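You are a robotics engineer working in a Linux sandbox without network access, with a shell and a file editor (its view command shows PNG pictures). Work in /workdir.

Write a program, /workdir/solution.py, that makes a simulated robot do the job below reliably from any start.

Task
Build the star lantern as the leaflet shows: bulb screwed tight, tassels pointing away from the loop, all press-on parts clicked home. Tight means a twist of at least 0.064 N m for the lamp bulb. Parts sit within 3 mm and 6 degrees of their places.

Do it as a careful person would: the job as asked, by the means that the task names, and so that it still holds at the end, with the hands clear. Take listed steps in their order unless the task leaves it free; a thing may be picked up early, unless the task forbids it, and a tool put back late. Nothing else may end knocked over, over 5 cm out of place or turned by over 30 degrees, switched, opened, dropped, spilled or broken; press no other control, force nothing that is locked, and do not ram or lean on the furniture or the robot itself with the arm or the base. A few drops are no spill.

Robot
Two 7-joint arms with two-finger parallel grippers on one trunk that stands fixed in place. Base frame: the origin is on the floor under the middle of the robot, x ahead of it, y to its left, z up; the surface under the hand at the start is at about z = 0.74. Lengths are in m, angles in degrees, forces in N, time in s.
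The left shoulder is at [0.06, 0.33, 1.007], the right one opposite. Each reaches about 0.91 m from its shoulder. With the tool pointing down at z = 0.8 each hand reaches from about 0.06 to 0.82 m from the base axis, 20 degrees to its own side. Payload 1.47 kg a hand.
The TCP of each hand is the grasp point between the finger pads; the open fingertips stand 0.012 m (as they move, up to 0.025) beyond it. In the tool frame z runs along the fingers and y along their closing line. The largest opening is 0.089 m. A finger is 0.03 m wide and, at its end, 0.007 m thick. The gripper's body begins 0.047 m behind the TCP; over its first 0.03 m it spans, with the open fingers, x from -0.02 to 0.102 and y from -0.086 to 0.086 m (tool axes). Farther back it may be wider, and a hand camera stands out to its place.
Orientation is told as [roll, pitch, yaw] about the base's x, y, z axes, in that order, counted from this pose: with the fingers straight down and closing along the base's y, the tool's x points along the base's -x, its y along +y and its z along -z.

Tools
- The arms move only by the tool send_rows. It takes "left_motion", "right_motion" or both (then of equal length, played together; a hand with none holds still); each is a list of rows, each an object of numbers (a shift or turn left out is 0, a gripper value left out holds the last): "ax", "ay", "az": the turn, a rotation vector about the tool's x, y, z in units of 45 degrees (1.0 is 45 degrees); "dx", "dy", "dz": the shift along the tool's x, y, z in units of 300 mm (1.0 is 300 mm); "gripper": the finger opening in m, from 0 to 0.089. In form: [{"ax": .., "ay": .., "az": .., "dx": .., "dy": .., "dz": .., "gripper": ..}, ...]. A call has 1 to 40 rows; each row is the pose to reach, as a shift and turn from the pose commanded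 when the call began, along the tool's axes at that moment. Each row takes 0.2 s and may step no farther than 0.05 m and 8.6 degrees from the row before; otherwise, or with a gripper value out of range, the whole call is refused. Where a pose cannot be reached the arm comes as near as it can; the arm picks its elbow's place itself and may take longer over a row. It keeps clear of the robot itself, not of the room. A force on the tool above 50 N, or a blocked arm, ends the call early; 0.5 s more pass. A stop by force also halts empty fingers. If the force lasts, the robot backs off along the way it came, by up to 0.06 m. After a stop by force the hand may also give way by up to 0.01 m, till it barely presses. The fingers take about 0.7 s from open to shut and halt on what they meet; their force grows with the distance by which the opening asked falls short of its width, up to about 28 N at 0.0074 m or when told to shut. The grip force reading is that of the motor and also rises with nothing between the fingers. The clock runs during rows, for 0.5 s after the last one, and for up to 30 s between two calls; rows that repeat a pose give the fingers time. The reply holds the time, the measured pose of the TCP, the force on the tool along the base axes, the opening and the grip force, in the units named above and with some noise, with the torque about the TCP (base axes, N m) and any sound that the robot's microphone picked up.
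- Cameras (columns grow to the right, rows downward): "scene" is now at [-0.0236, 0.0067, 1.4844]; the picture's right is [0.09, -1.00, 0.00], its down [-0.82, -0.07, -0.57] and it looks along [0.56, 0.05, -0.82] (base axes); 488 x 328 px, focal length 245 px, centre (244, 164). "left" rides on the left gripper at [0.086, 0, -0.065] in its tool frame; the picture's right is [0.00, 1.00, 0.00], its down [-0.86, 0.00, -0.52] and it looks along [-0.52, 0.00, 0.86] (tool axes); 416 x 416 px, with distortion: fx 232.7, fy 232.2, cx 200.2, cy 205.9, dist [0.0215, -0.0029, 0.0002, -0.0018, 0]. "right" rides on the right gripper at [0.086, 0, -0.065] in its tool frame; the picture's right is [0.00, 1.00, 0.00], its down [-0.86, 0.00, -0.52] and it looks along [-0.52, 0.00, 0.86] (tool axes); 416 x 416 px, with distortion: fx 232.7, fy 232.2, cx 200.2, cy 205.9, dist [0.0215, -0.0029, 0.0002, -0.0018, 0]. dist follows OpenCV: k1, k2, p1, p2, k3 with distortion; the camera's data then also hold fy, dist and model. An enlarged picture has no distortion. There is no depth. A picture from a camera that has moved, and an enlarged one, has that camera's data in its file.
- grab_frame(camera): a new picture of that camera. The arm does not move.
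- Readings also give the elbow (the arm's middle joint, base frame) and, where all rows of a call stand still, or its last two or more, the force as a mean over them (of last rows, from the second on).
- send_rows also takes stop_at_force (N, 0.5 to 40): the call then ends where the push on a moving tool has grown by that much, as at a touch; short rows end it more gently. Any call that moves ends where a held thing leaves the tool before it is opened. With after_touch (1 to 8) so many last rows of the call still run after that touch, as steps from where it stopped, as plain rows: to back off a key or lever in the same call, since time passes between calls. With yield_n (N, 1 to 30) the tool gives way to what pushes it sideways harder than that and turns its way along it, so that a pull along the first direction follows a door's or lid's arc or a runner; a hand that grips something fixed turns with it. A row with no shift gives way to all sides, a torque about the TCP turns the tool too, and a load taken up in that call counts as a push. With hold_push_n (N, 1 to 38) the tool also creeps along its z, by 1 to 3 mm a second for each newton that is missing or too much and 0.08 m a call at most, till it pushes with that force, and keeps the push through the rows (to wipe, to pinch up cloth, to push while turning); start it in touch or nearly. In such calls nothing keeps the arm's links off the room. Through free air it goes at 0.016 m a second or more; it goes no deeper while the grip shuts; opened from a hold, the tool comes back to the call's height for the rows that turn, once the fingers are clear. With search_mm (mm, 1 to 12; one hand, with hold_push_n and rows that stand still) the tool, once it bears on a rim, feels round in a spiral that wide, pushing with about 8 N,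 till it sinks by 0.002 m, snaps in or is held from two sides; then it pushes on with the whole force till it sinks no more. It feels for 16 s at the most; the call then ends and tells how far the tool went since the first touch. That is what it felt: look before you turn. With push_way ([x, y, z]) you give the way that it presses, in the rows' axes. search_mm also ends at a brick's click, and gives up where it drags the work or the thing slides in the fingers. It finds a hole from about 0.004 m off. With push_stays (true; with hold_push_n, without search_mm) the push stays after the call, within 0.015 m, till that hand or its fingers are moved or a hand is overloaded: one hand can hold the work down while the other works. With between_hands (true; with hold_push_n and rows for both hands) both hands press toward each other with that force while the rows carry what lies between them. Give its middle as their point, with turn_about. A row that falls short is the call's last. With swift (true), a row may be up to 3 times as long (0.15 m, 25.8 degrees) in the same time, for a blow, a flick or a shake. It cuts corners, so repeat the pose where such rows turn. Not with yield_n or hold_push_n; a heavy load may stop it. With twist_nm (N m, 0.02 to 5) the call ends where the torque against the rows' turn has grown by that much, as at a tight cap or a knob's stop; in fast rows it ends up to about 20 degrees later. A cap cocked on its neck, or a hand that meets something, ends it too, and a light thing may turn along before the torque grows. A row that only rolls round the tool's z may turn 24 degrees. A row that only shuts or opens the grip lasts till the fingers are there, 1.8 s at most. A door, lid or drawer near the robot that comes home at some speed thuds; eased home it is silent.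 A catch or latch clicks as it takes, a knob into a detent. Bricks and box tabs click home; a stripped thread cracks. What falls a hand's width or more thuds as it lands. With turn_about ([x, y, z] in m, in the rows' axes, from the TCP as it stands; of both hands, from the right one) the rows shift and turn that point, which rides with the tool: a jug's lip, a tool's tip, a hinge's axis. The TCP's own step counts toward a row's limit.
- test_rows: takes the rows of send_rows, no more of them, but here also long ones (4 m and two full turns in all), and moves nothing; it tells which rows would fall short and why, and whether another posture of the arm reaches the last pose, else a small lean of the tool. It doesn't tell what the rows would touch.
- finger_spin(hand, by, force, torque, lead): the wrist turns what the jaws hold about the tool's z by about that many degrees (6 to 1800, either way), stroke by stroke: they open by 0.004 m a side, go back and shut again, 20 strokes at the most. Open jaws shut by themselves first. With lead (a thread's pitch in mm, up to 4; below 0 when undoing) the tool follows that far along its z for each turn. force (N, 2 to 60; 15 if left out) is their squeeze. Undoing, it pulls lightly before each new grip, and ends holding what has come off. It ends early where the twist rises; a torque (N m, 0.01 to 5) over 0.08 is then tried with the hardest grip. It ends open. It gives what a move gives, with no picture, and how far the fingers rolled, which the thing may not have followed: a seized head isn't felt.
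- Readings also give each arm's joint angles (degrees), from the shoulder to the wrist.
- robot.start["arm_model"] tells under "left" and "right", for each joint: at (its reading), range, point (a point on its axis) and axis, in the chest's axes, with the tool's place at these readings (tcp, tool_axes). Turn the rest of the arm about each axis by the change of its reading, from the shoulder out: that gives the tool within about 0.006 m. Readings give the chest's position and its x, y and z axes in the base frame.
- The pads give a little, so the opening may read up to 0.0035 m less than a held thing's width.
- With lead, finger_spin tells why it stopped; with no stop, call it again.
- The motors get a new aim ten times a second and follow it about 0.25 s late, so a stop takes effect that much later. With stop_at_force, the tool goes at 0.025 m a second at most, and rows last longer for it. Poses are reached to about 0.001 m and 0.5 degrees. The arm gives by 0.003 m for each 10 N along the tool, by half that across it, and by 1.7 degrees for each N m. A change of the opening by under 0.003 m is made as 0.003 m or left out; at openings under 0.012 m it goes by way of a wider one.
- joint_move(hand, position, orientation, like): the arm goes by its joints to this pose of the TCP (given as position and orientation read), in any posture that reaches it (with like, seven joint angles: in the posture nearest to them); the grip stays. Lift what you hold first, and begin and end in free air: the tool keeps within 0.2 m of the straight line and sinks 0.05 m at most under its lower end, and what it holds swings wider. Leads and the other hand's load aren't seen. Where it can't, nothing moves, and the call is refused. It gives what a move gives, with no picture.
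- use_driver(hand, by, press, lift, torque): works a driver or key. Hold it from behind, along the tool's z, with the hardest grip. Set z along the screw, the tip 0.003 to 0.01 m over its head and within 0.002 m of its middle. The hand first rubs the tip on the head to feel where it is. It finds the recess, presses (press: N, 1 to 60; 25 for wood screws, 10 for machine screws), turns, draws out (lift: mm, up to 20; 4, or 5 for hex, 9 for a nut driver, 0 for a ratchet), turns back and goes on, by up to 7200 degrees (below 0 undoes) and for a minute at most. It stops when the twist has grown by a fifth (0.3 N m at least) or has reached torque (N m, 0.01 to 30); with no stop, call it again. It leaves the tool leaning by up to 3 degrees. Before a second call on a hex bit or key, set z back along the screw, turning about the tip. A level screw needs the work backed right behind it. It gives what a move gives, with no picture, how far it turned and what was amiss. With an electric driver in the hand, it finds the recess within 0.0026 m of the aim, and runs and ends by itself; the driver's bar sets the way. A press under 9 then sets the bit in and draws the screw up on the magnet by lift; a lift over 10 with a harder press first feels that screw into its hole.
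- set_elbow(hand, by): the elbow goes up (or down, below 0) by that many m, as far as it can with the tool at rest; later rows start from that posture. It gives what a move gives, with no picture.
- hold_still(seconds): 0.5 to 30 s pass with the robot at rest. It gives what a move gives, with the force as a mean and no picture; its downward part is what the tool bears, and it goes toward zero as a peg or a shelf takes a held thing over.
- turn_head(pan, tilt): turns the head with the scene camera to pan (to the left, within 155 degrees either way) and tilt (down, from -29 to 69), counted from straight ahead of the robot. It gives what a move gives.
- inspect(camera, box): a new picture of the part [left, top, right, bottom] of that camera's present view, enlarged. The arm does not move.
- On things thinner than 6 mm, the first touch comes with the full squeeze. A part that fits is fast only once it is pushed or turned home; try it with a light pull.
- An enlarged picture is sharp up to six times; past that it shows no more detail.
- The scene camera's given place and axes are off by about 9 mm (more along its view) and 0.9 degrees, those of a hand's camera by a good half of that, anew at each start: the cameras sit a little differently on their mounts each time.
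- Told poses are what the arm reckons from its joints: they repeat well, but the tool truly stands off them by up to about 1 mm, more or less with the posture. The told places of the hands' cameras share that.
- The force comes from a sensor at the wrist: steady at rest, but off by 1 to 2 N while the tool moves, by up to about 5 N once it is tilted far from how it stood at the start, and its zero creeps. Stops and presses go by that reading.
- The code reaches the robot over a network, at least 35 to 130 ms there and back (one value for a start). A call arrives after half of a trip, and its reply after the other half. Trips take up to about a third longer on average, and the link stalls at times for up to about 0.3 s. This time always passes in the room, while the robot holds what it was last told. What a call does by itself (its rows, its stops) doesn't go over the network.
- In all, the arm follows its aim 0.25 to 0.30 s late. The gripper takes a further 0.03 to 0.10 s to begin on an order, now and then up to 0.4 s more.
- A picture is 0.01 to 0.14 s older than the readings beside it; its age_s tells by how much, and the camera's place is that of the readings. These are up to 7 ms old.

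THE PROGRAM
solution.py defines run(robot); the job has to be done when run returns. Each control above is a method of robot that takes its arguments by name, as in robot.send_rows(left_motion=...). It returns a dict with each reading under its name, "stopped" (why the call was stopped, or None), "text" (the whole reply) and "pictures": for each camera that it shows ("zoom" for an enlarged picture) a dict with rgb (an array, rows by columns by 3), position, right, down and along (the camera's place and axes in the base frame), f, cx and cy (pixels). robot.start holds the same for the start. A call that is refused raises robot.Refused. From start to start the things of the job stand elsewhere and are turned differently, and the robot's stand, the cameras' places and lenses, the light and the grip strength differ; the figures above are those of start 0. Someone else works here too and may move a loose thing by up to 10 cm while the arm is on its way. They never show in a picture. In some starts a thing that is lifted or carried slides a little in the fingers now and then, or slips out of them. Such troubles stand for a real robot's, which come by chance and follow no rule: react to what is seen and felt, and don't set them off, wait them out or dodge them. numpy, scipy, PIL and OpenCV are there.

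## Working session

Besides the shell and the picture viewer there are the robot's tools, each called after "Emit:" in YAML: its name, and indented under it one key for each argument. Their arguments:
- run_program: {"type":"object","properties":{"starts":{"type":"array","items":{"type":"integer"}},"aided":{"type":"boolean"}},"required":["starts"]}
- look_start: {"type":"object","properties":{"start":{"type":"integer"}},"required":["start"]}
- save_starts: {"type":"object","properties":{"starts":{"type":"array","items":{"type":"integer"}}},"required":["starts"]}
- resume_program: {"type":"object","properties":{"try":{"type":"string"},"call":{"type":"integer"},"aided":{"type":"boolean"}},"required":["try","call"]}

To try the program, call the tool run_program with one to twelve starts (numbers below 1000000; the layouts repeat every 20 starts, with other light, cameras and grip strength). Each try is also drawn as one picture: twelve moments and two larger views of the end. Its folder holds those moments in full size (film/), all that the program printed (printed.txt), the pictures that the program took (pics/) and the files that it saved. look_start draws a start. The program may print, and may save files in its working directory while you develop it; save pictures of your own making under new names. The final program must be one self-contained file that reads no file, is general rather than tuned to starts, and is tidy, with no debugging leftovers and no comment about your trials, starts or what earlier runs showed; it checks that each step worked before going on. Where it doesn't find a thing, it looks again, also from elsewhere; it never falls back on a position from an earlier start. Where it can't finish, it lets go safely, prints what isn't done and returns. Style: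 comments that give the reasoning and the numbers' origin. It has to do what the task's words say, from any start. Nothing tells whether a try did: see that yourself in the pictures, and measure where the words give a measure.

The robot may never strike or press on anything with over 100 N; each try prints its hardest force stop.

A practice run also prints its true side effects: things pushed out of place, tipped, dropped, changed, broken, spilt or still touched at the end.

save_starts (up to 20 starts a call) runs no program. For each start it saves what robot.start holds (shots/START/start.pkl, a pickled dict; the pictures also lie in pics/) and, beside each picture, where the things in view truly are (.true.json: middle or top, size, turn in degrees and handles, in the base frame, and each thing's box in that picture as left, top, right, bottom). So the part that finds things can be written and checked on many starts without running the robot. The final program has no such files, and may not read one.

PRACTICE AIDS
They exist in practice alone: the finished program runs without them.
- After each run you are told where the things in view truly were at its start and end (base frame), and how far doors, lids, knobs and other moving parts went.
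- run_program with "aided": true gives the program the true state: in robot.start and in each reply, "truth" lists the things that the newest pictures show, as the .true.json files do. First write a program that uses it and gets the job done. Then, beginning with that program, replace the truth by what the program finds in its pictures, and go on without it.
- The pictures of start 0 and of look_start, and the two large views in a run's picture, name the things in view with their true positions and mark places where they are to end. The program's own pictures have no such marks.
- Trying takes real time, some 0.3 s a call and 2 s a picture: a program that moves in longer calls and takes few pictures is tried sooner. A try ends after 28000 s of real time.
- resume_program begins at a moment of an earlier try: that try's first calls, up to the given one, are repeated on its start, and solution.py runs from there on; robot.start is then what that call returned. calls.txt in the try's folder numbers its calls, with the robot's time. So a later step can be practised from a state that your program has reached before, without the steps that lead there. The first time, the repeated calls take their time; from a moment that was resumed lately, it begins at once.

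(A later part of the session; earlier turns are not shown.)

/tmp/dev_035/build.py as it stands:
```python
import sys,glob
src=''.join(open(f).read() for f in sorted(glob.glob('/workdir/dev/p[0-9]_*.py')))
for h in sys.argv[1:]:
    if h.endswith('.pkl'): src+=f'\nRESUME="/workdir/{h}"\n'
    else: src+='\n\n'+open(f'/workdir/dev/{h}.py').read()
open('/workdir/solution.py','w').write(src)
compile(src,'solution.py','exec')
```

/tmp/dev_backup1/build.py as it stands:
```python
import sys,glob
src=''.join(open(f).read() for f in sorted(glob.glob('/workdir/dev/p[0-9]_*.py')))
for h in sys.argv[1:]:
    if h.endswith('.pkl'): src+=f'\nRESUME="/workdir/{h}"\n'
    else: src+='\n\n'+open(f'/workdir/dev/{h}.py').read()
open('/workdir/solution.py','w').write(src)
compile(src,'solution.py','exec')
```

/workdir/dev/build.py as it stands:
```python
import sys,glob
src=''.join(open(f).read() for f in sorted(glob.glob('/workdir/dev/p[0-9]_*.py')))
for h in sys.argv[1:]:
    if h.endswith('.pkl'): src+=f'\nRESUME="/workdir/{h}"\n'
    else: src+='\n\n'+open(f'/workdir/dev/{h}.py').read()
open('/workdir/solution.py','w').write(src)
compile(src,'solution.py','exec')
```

Emit:
run_program:
  starts: [54,55,57,59]
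  aided: true

```text
start 54: the program ran to its end; ended at 851 s after 492 calls; force stops 0; side effects: none; picture: runs/056_start54/film.png
truly, at the start (base frame, m): lantern back middle [0.529, 0.15, 0.766], turned -90.0 degrees; star slat middle [0.441, 0.33, 0.743], turned -1.0 degrees; star slat middle [0.481, 0.412, 0.757], turned 4.0 degrees; star slat middle [0.487, 0.465, 0.757], turned 0.0 degrees; star slat middle [0.49, 0.5, 0.757], turned 1.0 degrees; star slat middle [0.522, 0.598, 0.743], turned 0.0 degrees; spacer bead middle [0.644, -0.224, 0.749], turned -2.0 degrees; rosette middle [0.59, -0.139, 0.748], turned -54.0 degrees; rosette middle [0.571, -0.238, 0.748], turned 17.0 degrees; rosette middle [0.358, -0.115, 0.748], turned -130.0 degrees; rosette middle [0.404, -0.17, 0.748], turned -177.0 degrees; rosette middle [0.301, -0.042, 0.748], turned -177.0 degrees; lamp bulb middle [0.282, 0.036, 0.752], turned 32.0 degrees; lamp shade middle [0.71, -0.108, 0.764], turned -163.0 degrees; centre star middle [0.417, -0.386, 0.747], turned 108.0 degrees; tassel middle [0.563, -0.384, 0.749], turned -14.0 degrees
truly, at the end (base frame, m): lantern back middle [0.526, 0.151, 0.766], turned -97.0 degrees; star slat middle [0.532, 0.187, 0.753], turned -25.0 degrees; star slat middle [0.481, 0.134, 0.759], turned -62.0 degrees; star slat middle [0.554, 0.147, 0.765], turned -97.0 degrees; star slat middle [0.487, 0.179, 0.771], turned 47.0 degrees; star slat middle [0.522, 0.114, 0.777], turned -170.0 degrees; rosette middle [0.424, 0.238, 0.77], turned -7.0 degrees; rosette middle [0.405, 0.093, 0.789], turned 22.0 degrees; rosette middle [0.538, 0.03, 0.777], turned 143.0 degrees; rosette middle [0.569, 0.265, 0.783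], turned -68.0 degrees; rosette middle [0.639, 0.136, 0.789], turned 82.0 degrees; lamp shade middle [0.515, 0.152, 0.782], turned -97.0 degrees; centre star middle [0.513, 0.154, 0.812], turned 47.0 degrees; tassel middle [0.349, 0.143, 0.753], turned -97.0 degrees; tassel middle [0.357, 0.203, 0.753], turned -97.0 degrees
bead: the bead is not seen in its place
The lantern is built.

start 55: the program ran to its end; ended at 1707 s after 844 calls; force stops 0; side effects: none; picture: runs/056_start55/film.png
truly, at the start (base frame, m): lantern back middle [0.529, 0.0, 0.766], turned -90.0 degrees; star slat middle [0.552, 0.19, 0.748], turned 3.0 degrees; star slat middle [0.455, 0.245, 0.757], turned -4.0 degrees; star slat middle [0.482, 0.299, 0.757], turned 0.0 degrees; star slat middle [0.479, 0.359, 0.757], turned 0.0 degrees; star slat middle [0.434, 0.446, 0.748], turned 12.0 degrees; spacer bead middle [0.505, -0.391, 0.749], turned -66.0 degrees; rosette middle [0.456, -0.304, 0.748], turned -22.0 degrees; rosette middle [0.307, -0.466, 0.748], turned 110.0 degrees; rosette middle [0.678, -0.464, 0.748], turned 22.0 degrees; rosette middle [0.555, -0.318, 0.748], turned 83.0 degrees; rosette middle [0.39, -0.389, 0.748], turned 18.0 degrees; lamp bulb middle [0.376, -0.313, 0.752], turned -120.0 degrees; lamp shade middle [0.778, -0.314, 0.764], turned 95.0 degrees; centre star middle [0.63, -0.214, 0.747], turned 96.0 degrees; tassel middle [0.478, -0.465, 0.749], turned -103.0 degrees
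truly, at the end (base frame, m): lantern back middle [0.531, -0.002, 0.766], turned -90.0 degrees; star slat middle [0.532, -0.039, 0.777], turned 18.0 degrees; star slat middle [0.533, 0.035, 0.753], turned -18.0 degrees; star slat middle [0.489, -0.024, 0.759], turned -54.0 degrees; star slat middle [0.558, -0.002, 0.765], turned -90.0 degrees; star slat middle [0.489, 0.021, 0.771], turned 54.0 degrees; spacer bead middle [0.645, -0.003, 0.765], turned -124.0 degrees; rosette middle [0.645, -0.002, 0.789], turned 59.0 degrees; rosette middle [0.418, -0.075, 0.789], turned 120.0 degrees; rosette middle [0.559, 0.117, 0.783], turned 119.0 degrees; rosette middle [0.419, 0.072, 0.77], turned 149.0 degrees; rosette middle [0.558, -0.121, 0.777], turned 90.0 degrees; lamp shade middle [0.52, -0.002, 0.782], turned -89.0 degrees; centre star middle [0.518, -0.003, 0.812], turned 126.0 degrees; tassel middle [0.357, 0.029, 0.753], turned -90.0 degrees; tassel middle [0.357, -0.031, 0.753], turned -90.0 degrees
shade: no clear way for the right arm
shade: the shade has to be laid down anew first
slat 2: the slat slipped out of the fingers
slat 2: the slat slipped out of the fingers
slat 4: the slat has to be laid down anew first
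bead: the lantern is not where it was
slat 5: the slat has to be laid down anew first
rosette 1: the lantern is not where it was
rosette 3: the rosette slipped out of the fingers
rosette 3: the lantern is not where it was
rosette 4: the lantern is not where it was
tassel 1: the tassel slipped out of the fingers
tassel 1: the tassel slipped out of the fingers
tassel 1: the lantern is not where it was
tassel 2: the tassel has to be laid down anew first
tassel 2: the tassel has to be laid down anew first
tassel 2: the lantern is not where it was
The lantern is built.

start 57: the program ran to its end; ended at 1435 s after 730 calls; force stops 0; side effects: none; picture: runs/056_start57/film.png
truly, at the start (base frame, m): lantern back middle [0.479, 0.1, 0.766], turned -90.0 degrees; star slat middle [0.39, 0.31, 0.757], turned 8.0 degrees; star slat middle [0.428, 0.368, 0.757], turned 0.0 degrees; star slat middle [0.437, 0.415, 0.757], turned 0.0 degrees; star slat middle [0.433, 0.463, 0.757], turned -1.0 degrees; star slat middle [0.463, 0.544, 0.751], turned 13.0 degrees; spacer bead middle [0.265, -0.307, 0.749], turned 1.0 degrees; rosette middle [0.621, -0.137, 0.748], turned -27.0 degrees; rosette middle [0.417, -0.081, 0.748], turned 31.0 degrees; rosette middle [0.488, -0.319, 0.748], turned 65.0 degrees; rosette middle [0.278, -0.394, 0.748], turned -136.0 degrees; rosette middle [0.397, -0.327, 0.748], turned -49.0 degrees; lamp bulb middle [0.321, -0.339, 0.752], turned -3.0 degrees; lamp shade middle [0.438, -0.227, 0.764], turned -6.0 degrees; centre star middle [0.286, -0.124, 0.747], turned 114.0 degrees; tassel middle [0.35, -0.236, 0.749], turned -27.0 degrees
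truly, at the end (base frame, m): lantern back middle [0.476, 0.103, 0.766], turned -90.0 degrees; star slat middle [0.477, 0.139, 0.753], turned -18.0 degrees; star slat middle [0.434, 0.08, 0.759], turned -54.0 degrees; star slat middle [0.504, 0.102, 0.765], turned -90.0 degrees; star slat middle [0.433, 0.125, 0.771], turned 54.0 degrees; star slat middle [0.477, 0.066, 0.777], turned 18.0 degrees; rosette middle [0.363, 0.176, 0.77], turned -1.0 degrees; rosette middle [0.59, 0.103, 0.789], turned 120.0 degrees; rosette middle [0.504, -0.016, 0.777], turned 90.0 degrees; rosette middle [0.364, 0.029, 0.789], turned -149.0 degrees; rosette middle [0.503, 0.221, 0.783], turned -89.0 degrees; lamp shade middle [0.465, 0.102, 0.782], turned 165.0 degrees; centre star middle [0.463, 0.104, 0.812], turned 54.0 degrees; tassel middle [0.302, 0.132, 0.753], turned -90.0 degrees; tassel middle [0.302, 0.072, 0.753], turned -90.0 degrees
bulb: the bulb has to be laid down anew first
bulb: the bulb slipped out of the fingers
slat 4: the slat slipped out of the fingers
slat 4: the fingers missed the slat
slat 4: the slat has to be laid down anew first
rosette 3: the rosette slipped out of the fingers
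rosette 3: the lantern is not where it was
rosette 4: the rosette slipped out of the fingers
rosette 5: the lantern is not where it was
tassel 1: the lantern is not where it was
The lantern is built.

start 59: the program ran to its end; ended at 1198 s after 619 calls; force stops 0; side effects: none; picture: runs/056_start59/film.png
truly, at the start (base frame, m): lantern back middle [0.529, 0.0, 0.766], turned -90.0 degrees; star slat middle [0.487, 0.207, 0.757], turned 4.0 degrees; star slat middle [0.525, 0.262, 0.757], turned -4.0 degrees; star slat middle [0.487, 0.315, 0.757], turned 0.0 degrees; star slat middle [0.479, 0.359, 0.757], turned 0.0 degrees; star slat middle [0.586, 0.436, 0.754], turned 13.0 degrees; spacer bead middle [0.674, -0.255, 0.749], turned 4.0 degrees; rosette middle [0.59, -0.324, 0.748], turned -27.0 degrees; rosette middle [0.295, -0.111, 0.749], turned -68.0 degrees; rosette middle [0.53, -0.301, 0.748], turned -154.0 degrees; rosette middle [0.362, -0.221, 0.748], turned 56.0 degrees; rosette middle [0.311, -0.279, 0.748], turned 121.0 degrees; lamp bulb middle [0.476, -0.226, 0.752], turned 144.0 degrees; lamp shade middle [0.734, -0.388, 0.764], turned 81.0 degrees; centre star middle [0.632, -0.472, 0.747], turned 132.0 degrees; tassel middle [0.416, -0.301, 0.749], turned 60.0 degrees
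truly, at the end (base frame, m): lantern back middle [0.528, 0.002, 0.766], turned -91.0 degrees; star slat middle [0.529, 0.039, 0.753], turned -19.0 degrees; star slat middle [0.486, -0.021, 0.759], turned -55.0 degrees; star slat middle [0.556, 0.001, 0.765], turned 89.0 degrees; star slat middle [0.487, 0.025, 0.771], turned -127.0 degrees; star slat middle [0.529, -0.035, 0.777], turned -163.0 degrees; spacer bead middle [0.643, 0.0, 0.765], turned 1.0 degrees; rosette middle [0.554, -0.118, 0.777], turned -1.0 degrees; rosette middle [0.642, 0.0, 0.789], turned 179.0 degrees; rosette middle [0.415, -0.07, 0.789], turned -121.0 degrees; rosette middle [0.418, 0.077, 0.77], turned 29.0 degrees; rosette middle [0.558, 0.12, 0.783], turned -61.0 degrees; lamp bulb middle [0.517, 0.002, 0.774], turned 164.0 degrees; lamp shade middle [0.517, 0.002, 0.782], turned -76.0 degrees; centre star middle [0.518, 0.0, 0.812], turned -163.0 degrees; tassel middle [0.355, 0.035, 0.753], turned -91.0 degrees
bead: the bead slipped out of the fingers
rosette 2: the lantern is not where it was
rosette 3: the rosette slipped out of the fingers
rosette 3: the lantern is not where it was
rosette 5: the rosette has to be laid down anew first
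The lantern is built.
```

```bash
cd /workdir && python dev/build.py && python dev/sum.py 056_start54 | sed -n '2,4p;8,11p' | cut -c1-330; python dev/sum.py 056_start55 | grep -E "shade|slat 4|slat 5|tassel|FINAL" | cut -c1-330;  python dev/sum.py 056_start57 | grep -E "bulb|slat 4|FINAL" | cut -c1-330; grep -h FINAL runs/056_start5[49]/log.txt; grep -h "lantern 0" runs/056_start*/log.txt | awk '{print $4}' | sort | uniq -c | head -8
```

```text
 !!out of the right arm's reach visit G16
37 bulb: L(ln56,t34) h.93 INJECT off [-0.7 -0.8] v7.4 INJECT drag [ 3. -8.] 0 LANT0.65/7 ok.74/.90z6.2 LANT0.53/7 ok.74/.88z-0.4
68 shade: R(ln64,t25) h.88 v3.2 b16 INJECT drag [-1. -6.] 3 LANT0.93/6 ok.56/.93z-0.7 v5.2 *snap b42
166 slat 4: L(ln0,t0) h.84~3mm/1 v1.8 INJECT drag [ 9. -5.] 2 LANT0.86/9 ok.73/.63
184 bead: R(ln24,t24) close0.46/2 h.84 INJECT off [-1.5  0.5] v35.1 h.83 v3.2 INJECT drag [ 4. -3.] 2 LANT0.76/4 !!the bead is not seen in its place check
209 bead: hunt(637 138 756 -0 0 -7 IN 0.83)
224 slat 5: L(ln0,t1) v0.3 h.83 INJECT drag [-5. 10.] -2 LANT0.92/9 ok.71/.61
77 shade: RTURN(ln31,t22) !!no clear way for the right arm travel
78 shade: RTURN(ln-31,t22) !!the shade has to be laid down anew first take
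92 shade: v2.6 laid[401 -322 764 -90 30 54 13] hunt(401 -320 762 -88 -1 56 0.81) R(ln64,t28) h.91 v3.0 b16 ok.55/.88z-0.1 v5.3 *snap b42
266 slat 4: LTURN(ln0,t11) v1.9 !!the slat has to be laid down anew first take
277 slat 4: v5.8 laid[482 300 761 50 0 180 39] hunt(491 295 754 0 0 180 0.91) L(ln0,t0) h.87 v2.8 ok.79/.74
350 slat 5: LTURN(ln0,t0) v-0.0 !!the slat has to be laid down anew first take
363 slat 5: v5.1 laid[482 304 760 -50 0 180 39] hunt(483 308 754 -0 -0 -0 0.90) L(ln0,t0) h.91 v2.7 ok.82/.70
622 tassel 1: ROOM None cpu 0.0 ROOM None cpu 0.0 ROOM None cpu 0.0 R(ln-8,t7) !!the tassel slipped out of the fingers read
636 tassel 1: hunt(438 -149 752 92 -3 156 0.62) hunt(438 -148 751 89 -4 156 0.52) ROOM None cpu 0.0 ROOM None cpu 0.0 ROOM None cpu 0.0 R(ln0,t1) !!the tassel slipped out of the fingers read
665 tassel 1: hunt(524 -469 746 1 -0 172 0.81) ROOM None cpu 0.0 ROOM None cpu 0.0 ROOM None cpu 0.0 R(ln0,t1) h.80 INJECT off [ 0.4 -1.7] v8.6 h.76 v1.9 h.79 *snap b16 INJECT drag [-9.  1.] -2 !!the lantern is not where it was see_lantern
709 tassel 1: hunt(388 30 750 -0 0 180 IN 0.87)
721 tassel 2: ROOM None cpu 0.0 ROOM None cpu 0.0 ROOM None cpu 0.0 RTURN(ln61,t22) !!the tassel has to be laid down anew first take
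733 tassel 2: v3.7 laid[507 -474 754 90 0 167 22] hunt(506 -473 749 89 -4 167 0.66) hunt(506 -473 749 90 -4 167 0.63) ROOM None cpu 0.0 ROOM None cpu 0.0 ROOM None cpu 0.0 RTURN(ln57,t33) !!the tassel has to be laid down anew first take
769 tassel 2: v5.9 laid[540 -391 753 20 0 179 37] hunt(541 -391 746 1 -0 180 0.83) ROOM None cpu 0.0 ROOM None cpu 0.0 ROOM None cpu 0.0 R(ln0,t1) h.80~2mm/5 INJECT off [1.7 0.8] v9.1 h.77 v2.5 h.80 b16 INJECT drag [-9. -3.] 1 !!the lantern is not where it was see_lantern
819 tassel 2: hunt(388 -30 752 1 3 -180 IN 0.84) v2.8 *snap b42
FINAL bulb:[0,0,0] shade:[0,0,1] slat 1:[1,0,0]y0 slat 2:[0,1,0]y0 slat 3:[-1,0,0]y0 slat 4:[0,0,0]y0 bead:[0,-1,0] slat 5:[0,0,0]y0 rosette 1:[0,0,-1]y-1 rosette 2:[0,1,-2]y-1 rosette 3:[-1,0,-1]y0 rosette 4:[0,0,-1]y-1 rosette 5:[-1,0,-1]y0 star:[-2,-1,2]y0 tassel 1:[1,1,-1]y0 tassel 2:[1,61,-1]y0
43 bulb: RTURN(ln-79,t11) !!the bulb has to be laid down anew first take
53 bulb: v2.8 laid[392 -81 753 105 90 -75 11] hunt(391 -81 752 87 89 -93 0.85) L(ln-48,t42) INJECT drop [427.  23. 830.] !!the bulb slipped out of the fingers read
86 bulb: hunt(465 67 763 -171 90 34 0.89) L(ln-48,t42) h.83 v6.7 INJECT drag [9. 7.] 3 LANT0.88/9 ok.84/.86z5.2 ok.78/.94z-0.5
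231 slat 4: L(ln0,t1) INJECT lantern [ 10. -64.   0.] 0 INJECT drop [476. 119. 858.] !!the slat slipped out of the fingers read
246 slat 4: hunt(464 251 753 23 -6 -76 0.51) hunt(484 172 761 -23 6 104 0.92) R(ln8,t22) LTURN(ln-13,t22) !!the fingers missed the slat take
284 slat 4: hunt(476 171 766 90 6 102 0.79) hunt(476 171 767 89 7 102 0.81) LTURN(ln0,t11) !!the slat has to be laid down anew first take
312 slat 4: v4.7 laid[428 368 763 -130 0 0 44] hunt(427 376 754 -4 -0 0 0.82) L(ln0,t4) L(ln0,t3) h.90 v1.9 ok.76/.76
FINAL bulb:[0,-1,0] shade:[0,-1,1] slat 1:[0,-1,0]y0 slat 2:[0,0,0]y0 slat 3:[0,-1,0]y0 slat 4:[-1,-1,0]y0 bead:[0,0,0] slat 5:[0,0,0]y0 rosette 1:[0,0,-1]y0 rosette 2:[-1,0,-2]y-1 rosette 3:[0,0,-1]y0 rosette 4:[-1,-1,-1]y1 rosette 5:[0,-1,-1]y1 star:[-2,1,2]y0 tassel 1:[1,-1,-1]y0 tassel 2:[1,59,-1]y0
[491 851s] FINAL bulb:[0,0,0] shade:[0,0,1] slat 1:[1,0,0]y0t180 slat 2:[0,0,0]y-1 slat 3:[1,-1,0]y0 slat 4:[0,0,0]y0 bead:[0,-1,0] slat 5:[0,0,0]y-1 rosette 1:[0,-1,-1]y-1 rosette 2:[0,0,-2]y0 rosette 3:[-1,0,-1]y0 rosette 4:[1,-1,-1]y-1 rosette 5:[-1,1,-1]y-1 star:[-2,2,2]y0 tassel 1:[-7,-59,-1]y0 tassel 2:[0,0,-1]y0
[618 1198s] FINAL bulb:[0,0,0] shade:[0,0,1] slat 1:[-1,0,0]y0 slat 2:[1,-1,0]y0 slat 3:[0,-1,0]y0 slat 4:[1,0,0]y0 bead:[1,0,0]t180 slat 5:[1,0,0]y0 rosette 1:[0,0,-1]y0 rosette 2:[1,0,-2]y0 rosette 3:[0,-1,-1]y0 rosette 4:[0,0,-1]y0 rosette 5:[0,0,-1]y0 star:[1,-2,2]y0 tassel 1:[1,0,-1]y0 tassel 2:[2,60,-1]y0
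      1 0.53
      1 0.65
      1 0.74
      1 0.76
      3 0.83
      3 0.84
      3 0.85
      6 0.86
```

```bash
cd /workdir; cmp solution.py keep/v5.py && echo plain; grep -h finger_spin runs/05[156]_*/calls.log | cut -c1-420 | head -30; sed -n 6,21p dev/hook.py
```

```text
plain
65 153.7 finger_spin left [516.6 150.2 802.7] [0.2, 0.2, 30.1] F[0.2, -0.2, -0.2] T[0.03, 0.02, 0.0] gap 0.0377   ''  360.0
66 189.1 finger_spin left [515.7 150.7 799.4] [0.7, 0.3, 96.8] F[0.3, -0.3, -0.5] T[0.05, 0.03, 0.0] gap 0.0368  the twist at the wrist rose to the torque asked for ''  317.0
95 218.6 finger_spin left [467.2 100.4 802.4] [0.2, 0.1, 29.8] F[0.1, 0.1, 0.3] T[-0.02, 0.01, 0.0] gap 0.0376   ''  360.0
96 252.8 finger_spin left [467.2 100.8 800. ] [0.0, 0.1, 99.5] F[0.1, 0.1, 0.6] T[-0.02, 0.01, 0.01] gap 0.0376  the twist at the wrist rose to the torque asked for ''  317.0
65 163.8 finger_spin right [478.8  -0.5 802.3] [0.0, -0.3, 89.8] F[0.0, -0.2, 0.1] T[0.03, 0.01, 0.0] gap 0.0376   ''  360.0
66 197.9 finger_spin right [478.5  -0.8 799.7] [-0.5, -0.6, 158.6] F[0.0, -0.1, 0.0] T[0.01, -0.01, 0.0] gap 0.0376  the twist at the wrist rose to the torque asked for ''  314.0
67 161.3 finger_spin right [568.6  50.2 802.5] [-0.1, -0.2, 179.8] F[-0.4, -0.2, 0.2] T[0.03, -0.06, 0.0] gap 0.0377   ''  360.0
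68 196.7 finger_spin right [567.5  49.6 799.8] [-0.3, -0.2, -170.1] F[-0.3, 0.4, -0.1] T[-0.07, -0.04, 0.0] gap 0.0377  the twist at the wrist rose to the torque asked for ''  322.0
69 166.5 finger_spin right [616.9 -52.  802.6] [-0.1, 0.0, 119.8] F[-0.4, 0.0, 0.4] T[0.01, -0.06, 0.01] gap 0.0376   ''  360.0
70 202.2 finger_spin right [616.3 -51.5 800.4] [0.1, 0.3, -171.5] F[0.2, 0.1, 0.0] T[-0.01, 0.02, 0.0] gap 0.0364  the twist at the wrist rose to the torque asked for ''  315.0
67 156.1 finger_spin right [566.2  49.4 803.3] [-0.2, -0.1, 90.1] F[0.0, 0.0, 0.4] T[0.0, -0.01, 0.0] gap 0.0377   ''  360.0
68 190.3 finger_spin right [564.7  48.8 800.5] [0.1, 0.4, 157.6] F[-0.1, 0.1, 0.3] T[-0.01, -0.01, 0.0] gap 0.0377  the twist at the wrist rose to the torque asked for ''  310.0
70 162.3 finger_spin left [565.6   1.1 801.1] [0.2, -0.2, -0.6] F[0.1, -0.3, 0.0] T[0.04, 0.02, 0.0] gap 0.0375   ''  360.0
71 196.7 finger_spin left [566.4   1.4 798.6] [-0.3, -0.4, 69.3] F[0.0, -0.1, 0.0] T[0.02, 0.01, -0.01] gap 0.0375  the twist at the wrist rose to the torque asked for ''  315.0
65 154.3 finger_spin left [515.6 150.  802.3] [0.2, 0.0, 29.8] F[-0.2, 0.4, 0.0] T[-0.06, -0.03, 0.0] gap 0.0374   ''  360.0
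66 189.5 finger_spin left [515.1 149.6 800.2] [0.3, 0.1, 100.0] F[-0.4, -0.2, -0.1] T[0.04, -0.08, -0.01] gap 0.0363  the twist at the wrist rose to the torque asked for ''  318.0
67 163.5 finger_spin right [517.5   0.6 803.7] [0.1, 0.3, 89.4] F[-0.1, -0.1, 0.1] T[0.01, -0.02, 0.01] gap 0.0375   ''  360.0
68 198.3 finger_spin right [516.    0.9 801.7] [0.7, 0.4, 155.7] F[-0.2, -0.2, 0.2] T[0.03, -0.03, 0.01] gap 0.0375  the twist at the wrist rose to the torque asked for ''  314.0
65 154.0 finger_spin left [515.7 149.5 802.3] [0.4, 0.2, 29.5] F[-0.1, 0.1, 0.0] T[-0.01, -0.03, -0.01] gap 0.0374   ''  360.0
66 189.2 finger_spin left [514.4 151.1 799.6] [0.6, -0.6, 96.7] F[0.0, 0.1, 0.0] T[-0.01, -0.01, 0.0] gap 0.0367  the twist at the wrist rose to the torque asked for ''  318.0
74 172.6 finger_spin right [518.7  -1.8 802.7] [0.1, 0.3, 179.7] F[0.1, 0.0, 0.0] T[0.0, 0.02, 0.01] gap 0.0376   ''  360.0
75 206.8 finger_spin right [518.2  -1.9 800.3] [0.6, 0.3, -167.6] F[0.0, -0.1, -0.1] T[0.01, 0.0, 0.0] gap 0.0376  the twist at the wrist rose to the torque asked for ''  332.0
128 280.5 finger_spin left [468.  100.3 801.7] [0.1, -0.1, 30.1] F[-0.4, 0.0, 0.2] T[-0.01, -0.04, -0.01] gap 0.0376   ''  360.0
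129 314.8 finger_spin left [467.4 101.1 798.4] [0.4, 0.1, 98.5] F[-0.1, 0.1, -0.2] T[-0.02, 0.0, -0.01] gap 0.0376  the twist at the wrist rose to the torque asked for ''  317.0
67 162.6 finger_spin right [517.6   0.4 803.8] [0.4, 0.3, 89.6] F[-0.2, 0.0, 0.3] T[0.0, -0.04, 0.01] gap 0.0375   ''  360.0
68 198.1 finger_spin right [517.2   0.1 802.3] [0.9, 0.1, 147.9] F[-0.2, 0.1, -0.1] T[-0.02, -0.02, 0.01] gap 0.0375  the twist at the wrist rose to the torque asked for ''  314.0
    def __init__(s, r, n=0): s._r=r; s.n=s.n0=n; s.start=r.start; s.Refused=r.Refused; s.truth={}; s.clock=0; s.last=None
    def __getattr__(s, name):
        f=getattr(s._r,name)
        def g(**kw):
            if s.n-s.n0>CAP and name!='grab_frame': raise SystemError('cap')
            s.n+=1; rep=f(**kw); s.last=rep; s.clock=rep.get('clock',s.clock)
            if 'truth' in rep and name in('inspect','grab_frame'): s.truth=rep['truth']
            if name=='inspect':
                p=rep['pictures']['zoom']; s.pic=(s.n,kw['camera'],p)
            extra=[l for l in rep['text'].split('\n') if l.startswith('heard')]
            if name in('send_rows','finger_spin','joint_move'):
                h=kw.get('hand') or ('left' if 'left_motion' in kw else 'right')
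                open('calls.log','a').write(f"{s.n} {s.clock:.1f} {name} {h} {np.array(rep[h+'_position'])*1000} {rep[h+'_orientation']} F{rep[h+'_wrist_force']} T{rep[h+'_torque']} gap {rep[h+'_finger_gap']} {kw.get('stop_at_force','')} {(rep['stopped'] or '')[:170]} {rep['text'][:400]*('search_mm' in kw)!r} {extra or ''} {rep.get('fingers rolled','')}\n")
            if extra: log('   ',*extra)
            return rep
        return g
```

Emit:
run_program:
  starts: [407,412,414,415,417]

```text
start 407: the program ran to its end; ended at 822 s after 457 calls; force stops 0; side effects: none; picture: runs/057_start407/film.png
truly, at the start (base frame, m): lantern back middle [0.579, 0.05, 0.766], turned -90.0 degrees; star slat middle [0.49, 0.272, 0.757], turned -4.0 degrees; star slat middle [0.533, 0.321, 0.757], turned 0.0 degrees; star slat middle [0.537, 0.365, 0.757], turned 0.0 degrees; star slat middle [0.567, 0.402, 0.757], turned 0.0 degrees; star slat middle [0.615, 0.5, 0.743], turned -22.0 degrees; spacer bead middle [0.587, -0.215, 0.749], turned 45.0 degrees; rosette middle [0.483, -0.17, 0.748], turned 15.0 degrees; rosette middle [0.6, -0.427, 0.748], turned -160.0 degrees; rosette middle [0.44, -0.267, 0.748], turned -161.0 degrees; rosette middle [0.766, -0.197, 0.748], turned 108.0 degrees; rosette middle [0.534, -0.268, 0.748], turned 69.0 degrees; lamp bulb middle [0.639, -0.294, 0.752], turned -37.0 degrees; lamp shade middle [0.78, -0.277, 0.764], turned 177.0 degrees; centre star middle [0.37, -0.202, 0.747], turned 116.0 degrees; tassel middle [0.434, -0.361, 0.749], turned -174.0 degrees
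truly, at the end (base frame, m): lantern back middle [0.581, 0.051, 0.766], turned -90.0 degrees; star slat middle [0.582, 0.087, 0.753], turned -19.0 degrees; star slat middle [0.538, 0.028, 0.759], turned -54.0 degrees; star slat middle [0.609, 0.05, 0.765], turned 90.0 degrees; star slat middle [0.539, 0.073, 0.771], turned -126.0 degrees; star slat middle [0.581, 0.014, 0.777], turned -162.0 degrees; spacer bead middle [0.695, 0.05, 0.765], turned 148.0 degrees; rosette middle [0.695, 0.05, 0.789], turned 90.0 degrees; rosette middle [0.468, -0.022, 0.789], turned -150.0 degrees; rosette middle [0.609, 0.169, 0.783], turned -30.0 degrees; rosette middle [0.469, 0.125, 0.77], turned 120.0 degrees; rosette middle [0.608, -0.068, 0.777], turned 120.0 degrees; lamp bulb middle [0.57, 0.051, 0.774], turned -81.0 degrees; lamp shade middle [0.57, 0.051, 0.782], turned -91.0 degrees; centre star middle [0.568, 0.052, 0.812], turned 53.0 degrees; tassel middle [0.407, 0.082, 0.753], turned -90.0 degrees
The lantern is built.

start 412: the program ran to its end; ended at 898 s after 495 calls; force stops 0; side effects: none; picture: runs/057_start412/film.png
truly, at the start (base frame, m): lantern back middle [0.579, 0.0, 0.766], turned -90.0 degrees; star slat middle [0.568, 0.204, 0.757], turned 1.0 degrees; star slat middle [0.536, 0.26, 0.757], turned -6.0 degrees; star slat middle [0.537, 0.315, 0.757], turned 0.0 degrees; star slat middle [0.529, 0.359, 0.757], turned 0.0 degrees; star slat middle [0.506, 0.445, 0.751], turned -17.0 degrees; spacer bead middle [0.568, -0.525, 0.749], turned 161.0 degrees; rosette middle [0.388, 0.043, 0.75], turned -2.0 degrees; rosette middle [0.426, -0.409, 0.748], turned 81.0 degrees; rosette middle [0.655, -0.365, 0.748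], turned -27.0 degrees; rosette middle [0.557, -0.35, 0.748], turned -145.0 degrees; rosette middle [0.54, -0.237, 0.748], turned -161.0 degrees; lamp bulb middle [0.381, -0.115, 0.754], turned 26.0 degrees; lamp shade middle [0.777, -0.225, 0.764], turned -84.0 degrees; centre star middle [0.7, -0.268, 0.747], turned 103.0 degrees; tassel middle [0.595, -0.46, 0.749], turned -96.0 degrees
truly, at the end (base frame, m): lantern back middle [0.581, 0.002, 0.766], turned -91.0 degrees; star slat middle [0.583, 0.039, 0.753], turned -19.0 degrees; star slat middle [0.538, -0.021, 0.759], turned -55.0 degrees; star slat middle [0.609, 0.001, 0.765], turned -92.0 degrees; star slat middle [0.54, 0.025, 0.771], turned 52.0 degrees; star slat middle [0.581, -0.035, 0.777], turned -164.0 degrees; rosette middle [0.695, -0.001, 0.789], turned 89.0 degrees; rosette middle [0.467, -0.069, 0.789], turned 89.0 degrees; rosette middle [0.612, 0.12, 0.783], turned 58.0 degrees; rosette middle [0.606, -0.118, 0.777], turned -121.0 degrees; rosette middle [0.471, 0.078, 0.77], turned -151.0 degrees; lamp bulb middle [0.57, 0.002, 0.774], turned -162.0 degrees; lamp shade middle [0.57, 0.002, 0.782], turned 148.0 degrees; centre star middle [0.568, 0.001, 0.812], turned 124.0 degrees; tassel middle [0.406, -0.023, 0.753], turned -93.0 degrees; tassel middle [0.408, 0.037, 0.753], turned -92.0 degrees
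The lantern is built.

start 414: the program ran to its end; ended at 1049 s after 550 calls; force stops 0; side effects: none; picture: runs/057_start414/film.png
truly, at the start (base frame, m): lantern back middle [0.529, 0.15, 0.766], turned -90.0 degrees; star slat middle [0.441, 0.33, 0.743], turned -1.0 degrees; star slat middle [0.481, 0.412, 0.757], turned 4.0 degrees; star slat middle [0.487, 0.465, 0.757], turned 0.0 degrees; star slat middle [0.49, 0.5, 0.757], turned 1.0 degrees; star slat middle [0.521, 0.599, 0.743], turned 0.0 degrees; spacer bead middle [0.644, -0.224, 0.749], turned -2.0 degrees; rosette middle [0.59, -0.139, 0.748], turned -54.0 degrees; rosette middle [0.571, -0.238, 0.748], turned 17.0 degrees; rosette middle [0.358, -0.115, 0.748], turned -130.0 degrees; rosette middle [0.404, -0.17, 0.748], turned -177.0 degrees; rosette middle [0.301, -0.042, 0.748], turned -176.0 degrees; lamp bulb middle [0.282, 0.036, 0.752], turned 32.0 degrees; lamp shade middle [0.71, -0.108, 0.764], turned -163.0 degrees; centre star middle [0.417, -0.385, 0.747], turned 108.0 degrees; tassel middle [0.563, -0.384, 0.749], turned -14.0 degrees
truly, at the end (base frame, m): lantern back middle [0.529, 0.153, 0.766], turned -91.0 degrees; star slat middle [0.53, 0.189, 0.753], turned -19.0 degrees; star slat middle [0.486, 0.131, 0.759], turned -55.0 degrees; star slat middle [0.556, 0.153, 0.765], turned -90.0 degrees; star slat middle [0.487, 0.176, 0.771], turned -126.0 degrees; star slat middle [0.529, 0.116, 0.777], turned -163.0 degrees; rosette middle [0.417, 0.227, 0.77], turned -30.0 degrees; rosette middle [0.416, 0.081, 0.789], turned 29.0 degrees; rosette middle [0.555, 0.034, 0.777], turned -30.0 degrees; rosette middle [0.558, 0.271,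 0.783], turned 119.0 degrees; rosette middle [0.643, 0.152, 0.789], turned -90.0 degrees; lamp shade middle [0.518, 0.153, 0.782], turned 179.0 degrees; centre star middle [0.516, 0.154, 0.812], turned 53.0 degrees; tassel middle [0.355, 0.125, 0.753], turned -91.0 degrees; tassel middle [0.355, 0.184, 0.753], turned -90.0 degrees
tassel 2: the tassel slipped out of the fingers
tassel 2: the tassel has to be laid down anew first
The lantern is built.

start 415: the program ran to its end; ended at 1043 s after 575 calls; force stops 0; side effects: none; picture: runs/057_start415/film.png
truly, at the start (base frame, m): lantern back middle [0.529, 0.0, 0.766], turned -90.0 degrees; star slat middle [0.552, 0.19, 0.748], turned 3.0 degrees; star slat middle [0.455, 0.244, 0.757], turned -4.0 degrees; star slat middle [0.482, 0.299, 0.757], turned 0.0 degrees; star slat middle [0.479, 0.359, 0.757], turned 0.0 degrees; star slat middle [0.434, 0.445, 0.748], turned 12.0 degrees; spacer bead middle [0.505, -0.391, 0.749], turned -66.0 degrees; rosette middle [0.456, -0.304, 0.748], turned -22.0 degrees; rosette middle [0.307, -0.466, 0.748], turned 110.0 degrees; rosette middle [0.678, -0.464, 0.748], turned 22.0 degrees; rosette middle [0.555, -0.318, 0.748], turned 83.0 degrees; rosette middle [0.39, -0.39, 0.748], turned 18.0 degrees; lamp bulb middle [0.376, -0.313, 0.752], turned -120.0 degrees; lamp shade middle [0.777, -0.314, 0.764], turned 95.0 degrees; centre star middle [0.63, -0.214, 0.747], turned 96.0 degrees; tassel middle [0.478, -0.465, 0.749], turned -103.0 degrees
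truly, at the end (base frame, m): lantern back middle [0.521, -0.004, 0.766], turned -91.0 degrees; star slat middle [0.522, -0.041, 0.777], turned 17.0 degrees; star slat middle [0.523, 0.034, 0.753], turned -19.0 degrees; star slat middle [0.48, -0.026, 0.759], turned -55.0 degrees; star slat middle [0.549, -0.004, 0.765], turned -91.0 degrees; star slat middle [0.48, 0.019, 0.771], turned 53.0 degrees; rosette middle [0.635, -0.005, 0.789], turned 149.0 degrees; rosette middle [0.408, -0.076, 0.789], turned 120.0 degrees; rosette middle [0.551, 0.115, 0.783], turned 59.0 degrees; rosette middle [0.41, 0.071, 0.77], turned 90.0 degrees; rosette middle [0.548, -0.123, 0.777], turned 89.0 degrees; lamp bulb middle [0.51, -0.004, 0.774], turned -47.0 degrees; lamp shade middle [0.51, -0.004, 0.782], turned 110.0 degrees; centre star middle [0.509, -0.005, 0.812], turned 125.0 degrees; tassel middle [0.347, -0.031, 0.753], turned -91.0 degrees; tassel middle [0.348, 0.028, 0.753], turned -90.0 degrees
shade: the shade has to be laid down anew first
slat 4: the slat has to be laid down anew first
slat 5: the slat has to be laid down anew first
The lantern is built.

start 417: the program ran to its end; ended at 1010 s after 542 calls; force stops 0; side effects: none; picture: runs/057_start417/film.png
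truly, at the start (base frame, m): lantern back middle [0.479, 0.1, 0.766], turned -90.0 degrees; star slat middle [0.39, 0.31, 0.757], turned 8.0 degrees; star slat middle [0.428, 0.368, 0.757], turned 0.0 degrees; star slat middle [0.437, 0.415, 0.757], turned 0.0 degrees; star slat middle [0.433, 0.463, 0.757], turned -1.0 degrees; star slat middle [0.463, 0.544, 0.751], turned 13.0 degrees; spacer bead middle [0.265, -0.307, 0.749], turned 1.0 degrees; rosette middle [0.621, -0.137, 0.748], turned -27.0 degrees; rosette middle [0.417, -0.081, 0.748], turned 31.0 degrees; rosette middle [0.488, -0.319, 0.748], turned 65.0 degrees; rosette middle [0.278, -0.394, 0.748], turned -136.0 degrees; rosette middle [0.397, -0.327, 0.748], turned -49.0 degrees; lamp bulb middle [0.321, -0.339, 0.752], turned -3.0 degrees; lamp shade middle [0.438, -0.227, 0.764], turned -6.0 degrees; centre star middle [0.286, -0.124, 0.747], turned 114.0 degrees; tassel middle [0.35, -0.236, 0.749], turned -27.0 degrees
truly, at the end (base frame, m): lantern back middle [0.477, 0.102, 0.766], turned -90.0 degrees; star slat middle [0.479, 0.138, 0.753], turned -18.0 degrees; star slat middle [0.435, 0.08, 0.759], turned -54.0 degrees; star slat middle [0.505, 0.102, 0.765], turned -90.0 degrees; star slat middle [0.435, 0.124, 0.771], turned 54.0 degrees; star slat middle [0.479, 0.065, 0.777], turned 18.0 degrees; rosette middle [0.365, 0.176, 0.77], turned 0.0 degrees; rosette middle [0.591, 0.101, 0.789], turned 120.0 degrees; rosette middle [0.504, -0.017, 0.777], turned 89.0 degrees; rosette middle [0.365, 0.029, 0.789], turned -151.0 degrees; rosette middle [0.505, 0.22, 0.783], turned -150.0 degrees; lamp shade middle [0.466, 0.102, 0.782], turned 164.0 degrees; centre star middle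 [0.467, 0.1, 0.812], turned -163.0 degrees; tassel middle [0.303, 0.133, 0.753], turned -90.0 degrees; tassel middle [0.303, 0.072, 0.753], turned -90.0 degrees
bulb: the bulb has to be laid down anew first
tassel 1: the tassel 1 is not seen in its place
The lantern is built.
```

```bash
cd /workdir && cmp solution.py keep/v5.py && echo same && ls runs | tail -8 && ls runs/057_start407 && ls runs/057_start407/pics | tail -8 && cat runs/057_start407/printed.txt | tail -40
```

```text
same
056_start55
056_start57
056_start59
057_start407
057_start412
057_start414
057_start415
057_start417
calls.txt
film
film.png
pics
printed.txt
solution.py
474_zoom.json
474_zoom.png
475_zoom.json
475_zoom.png
478_zoom.json
478_zoom.png
486_zoom.json
486_zoom.png
The lantern is built.
```

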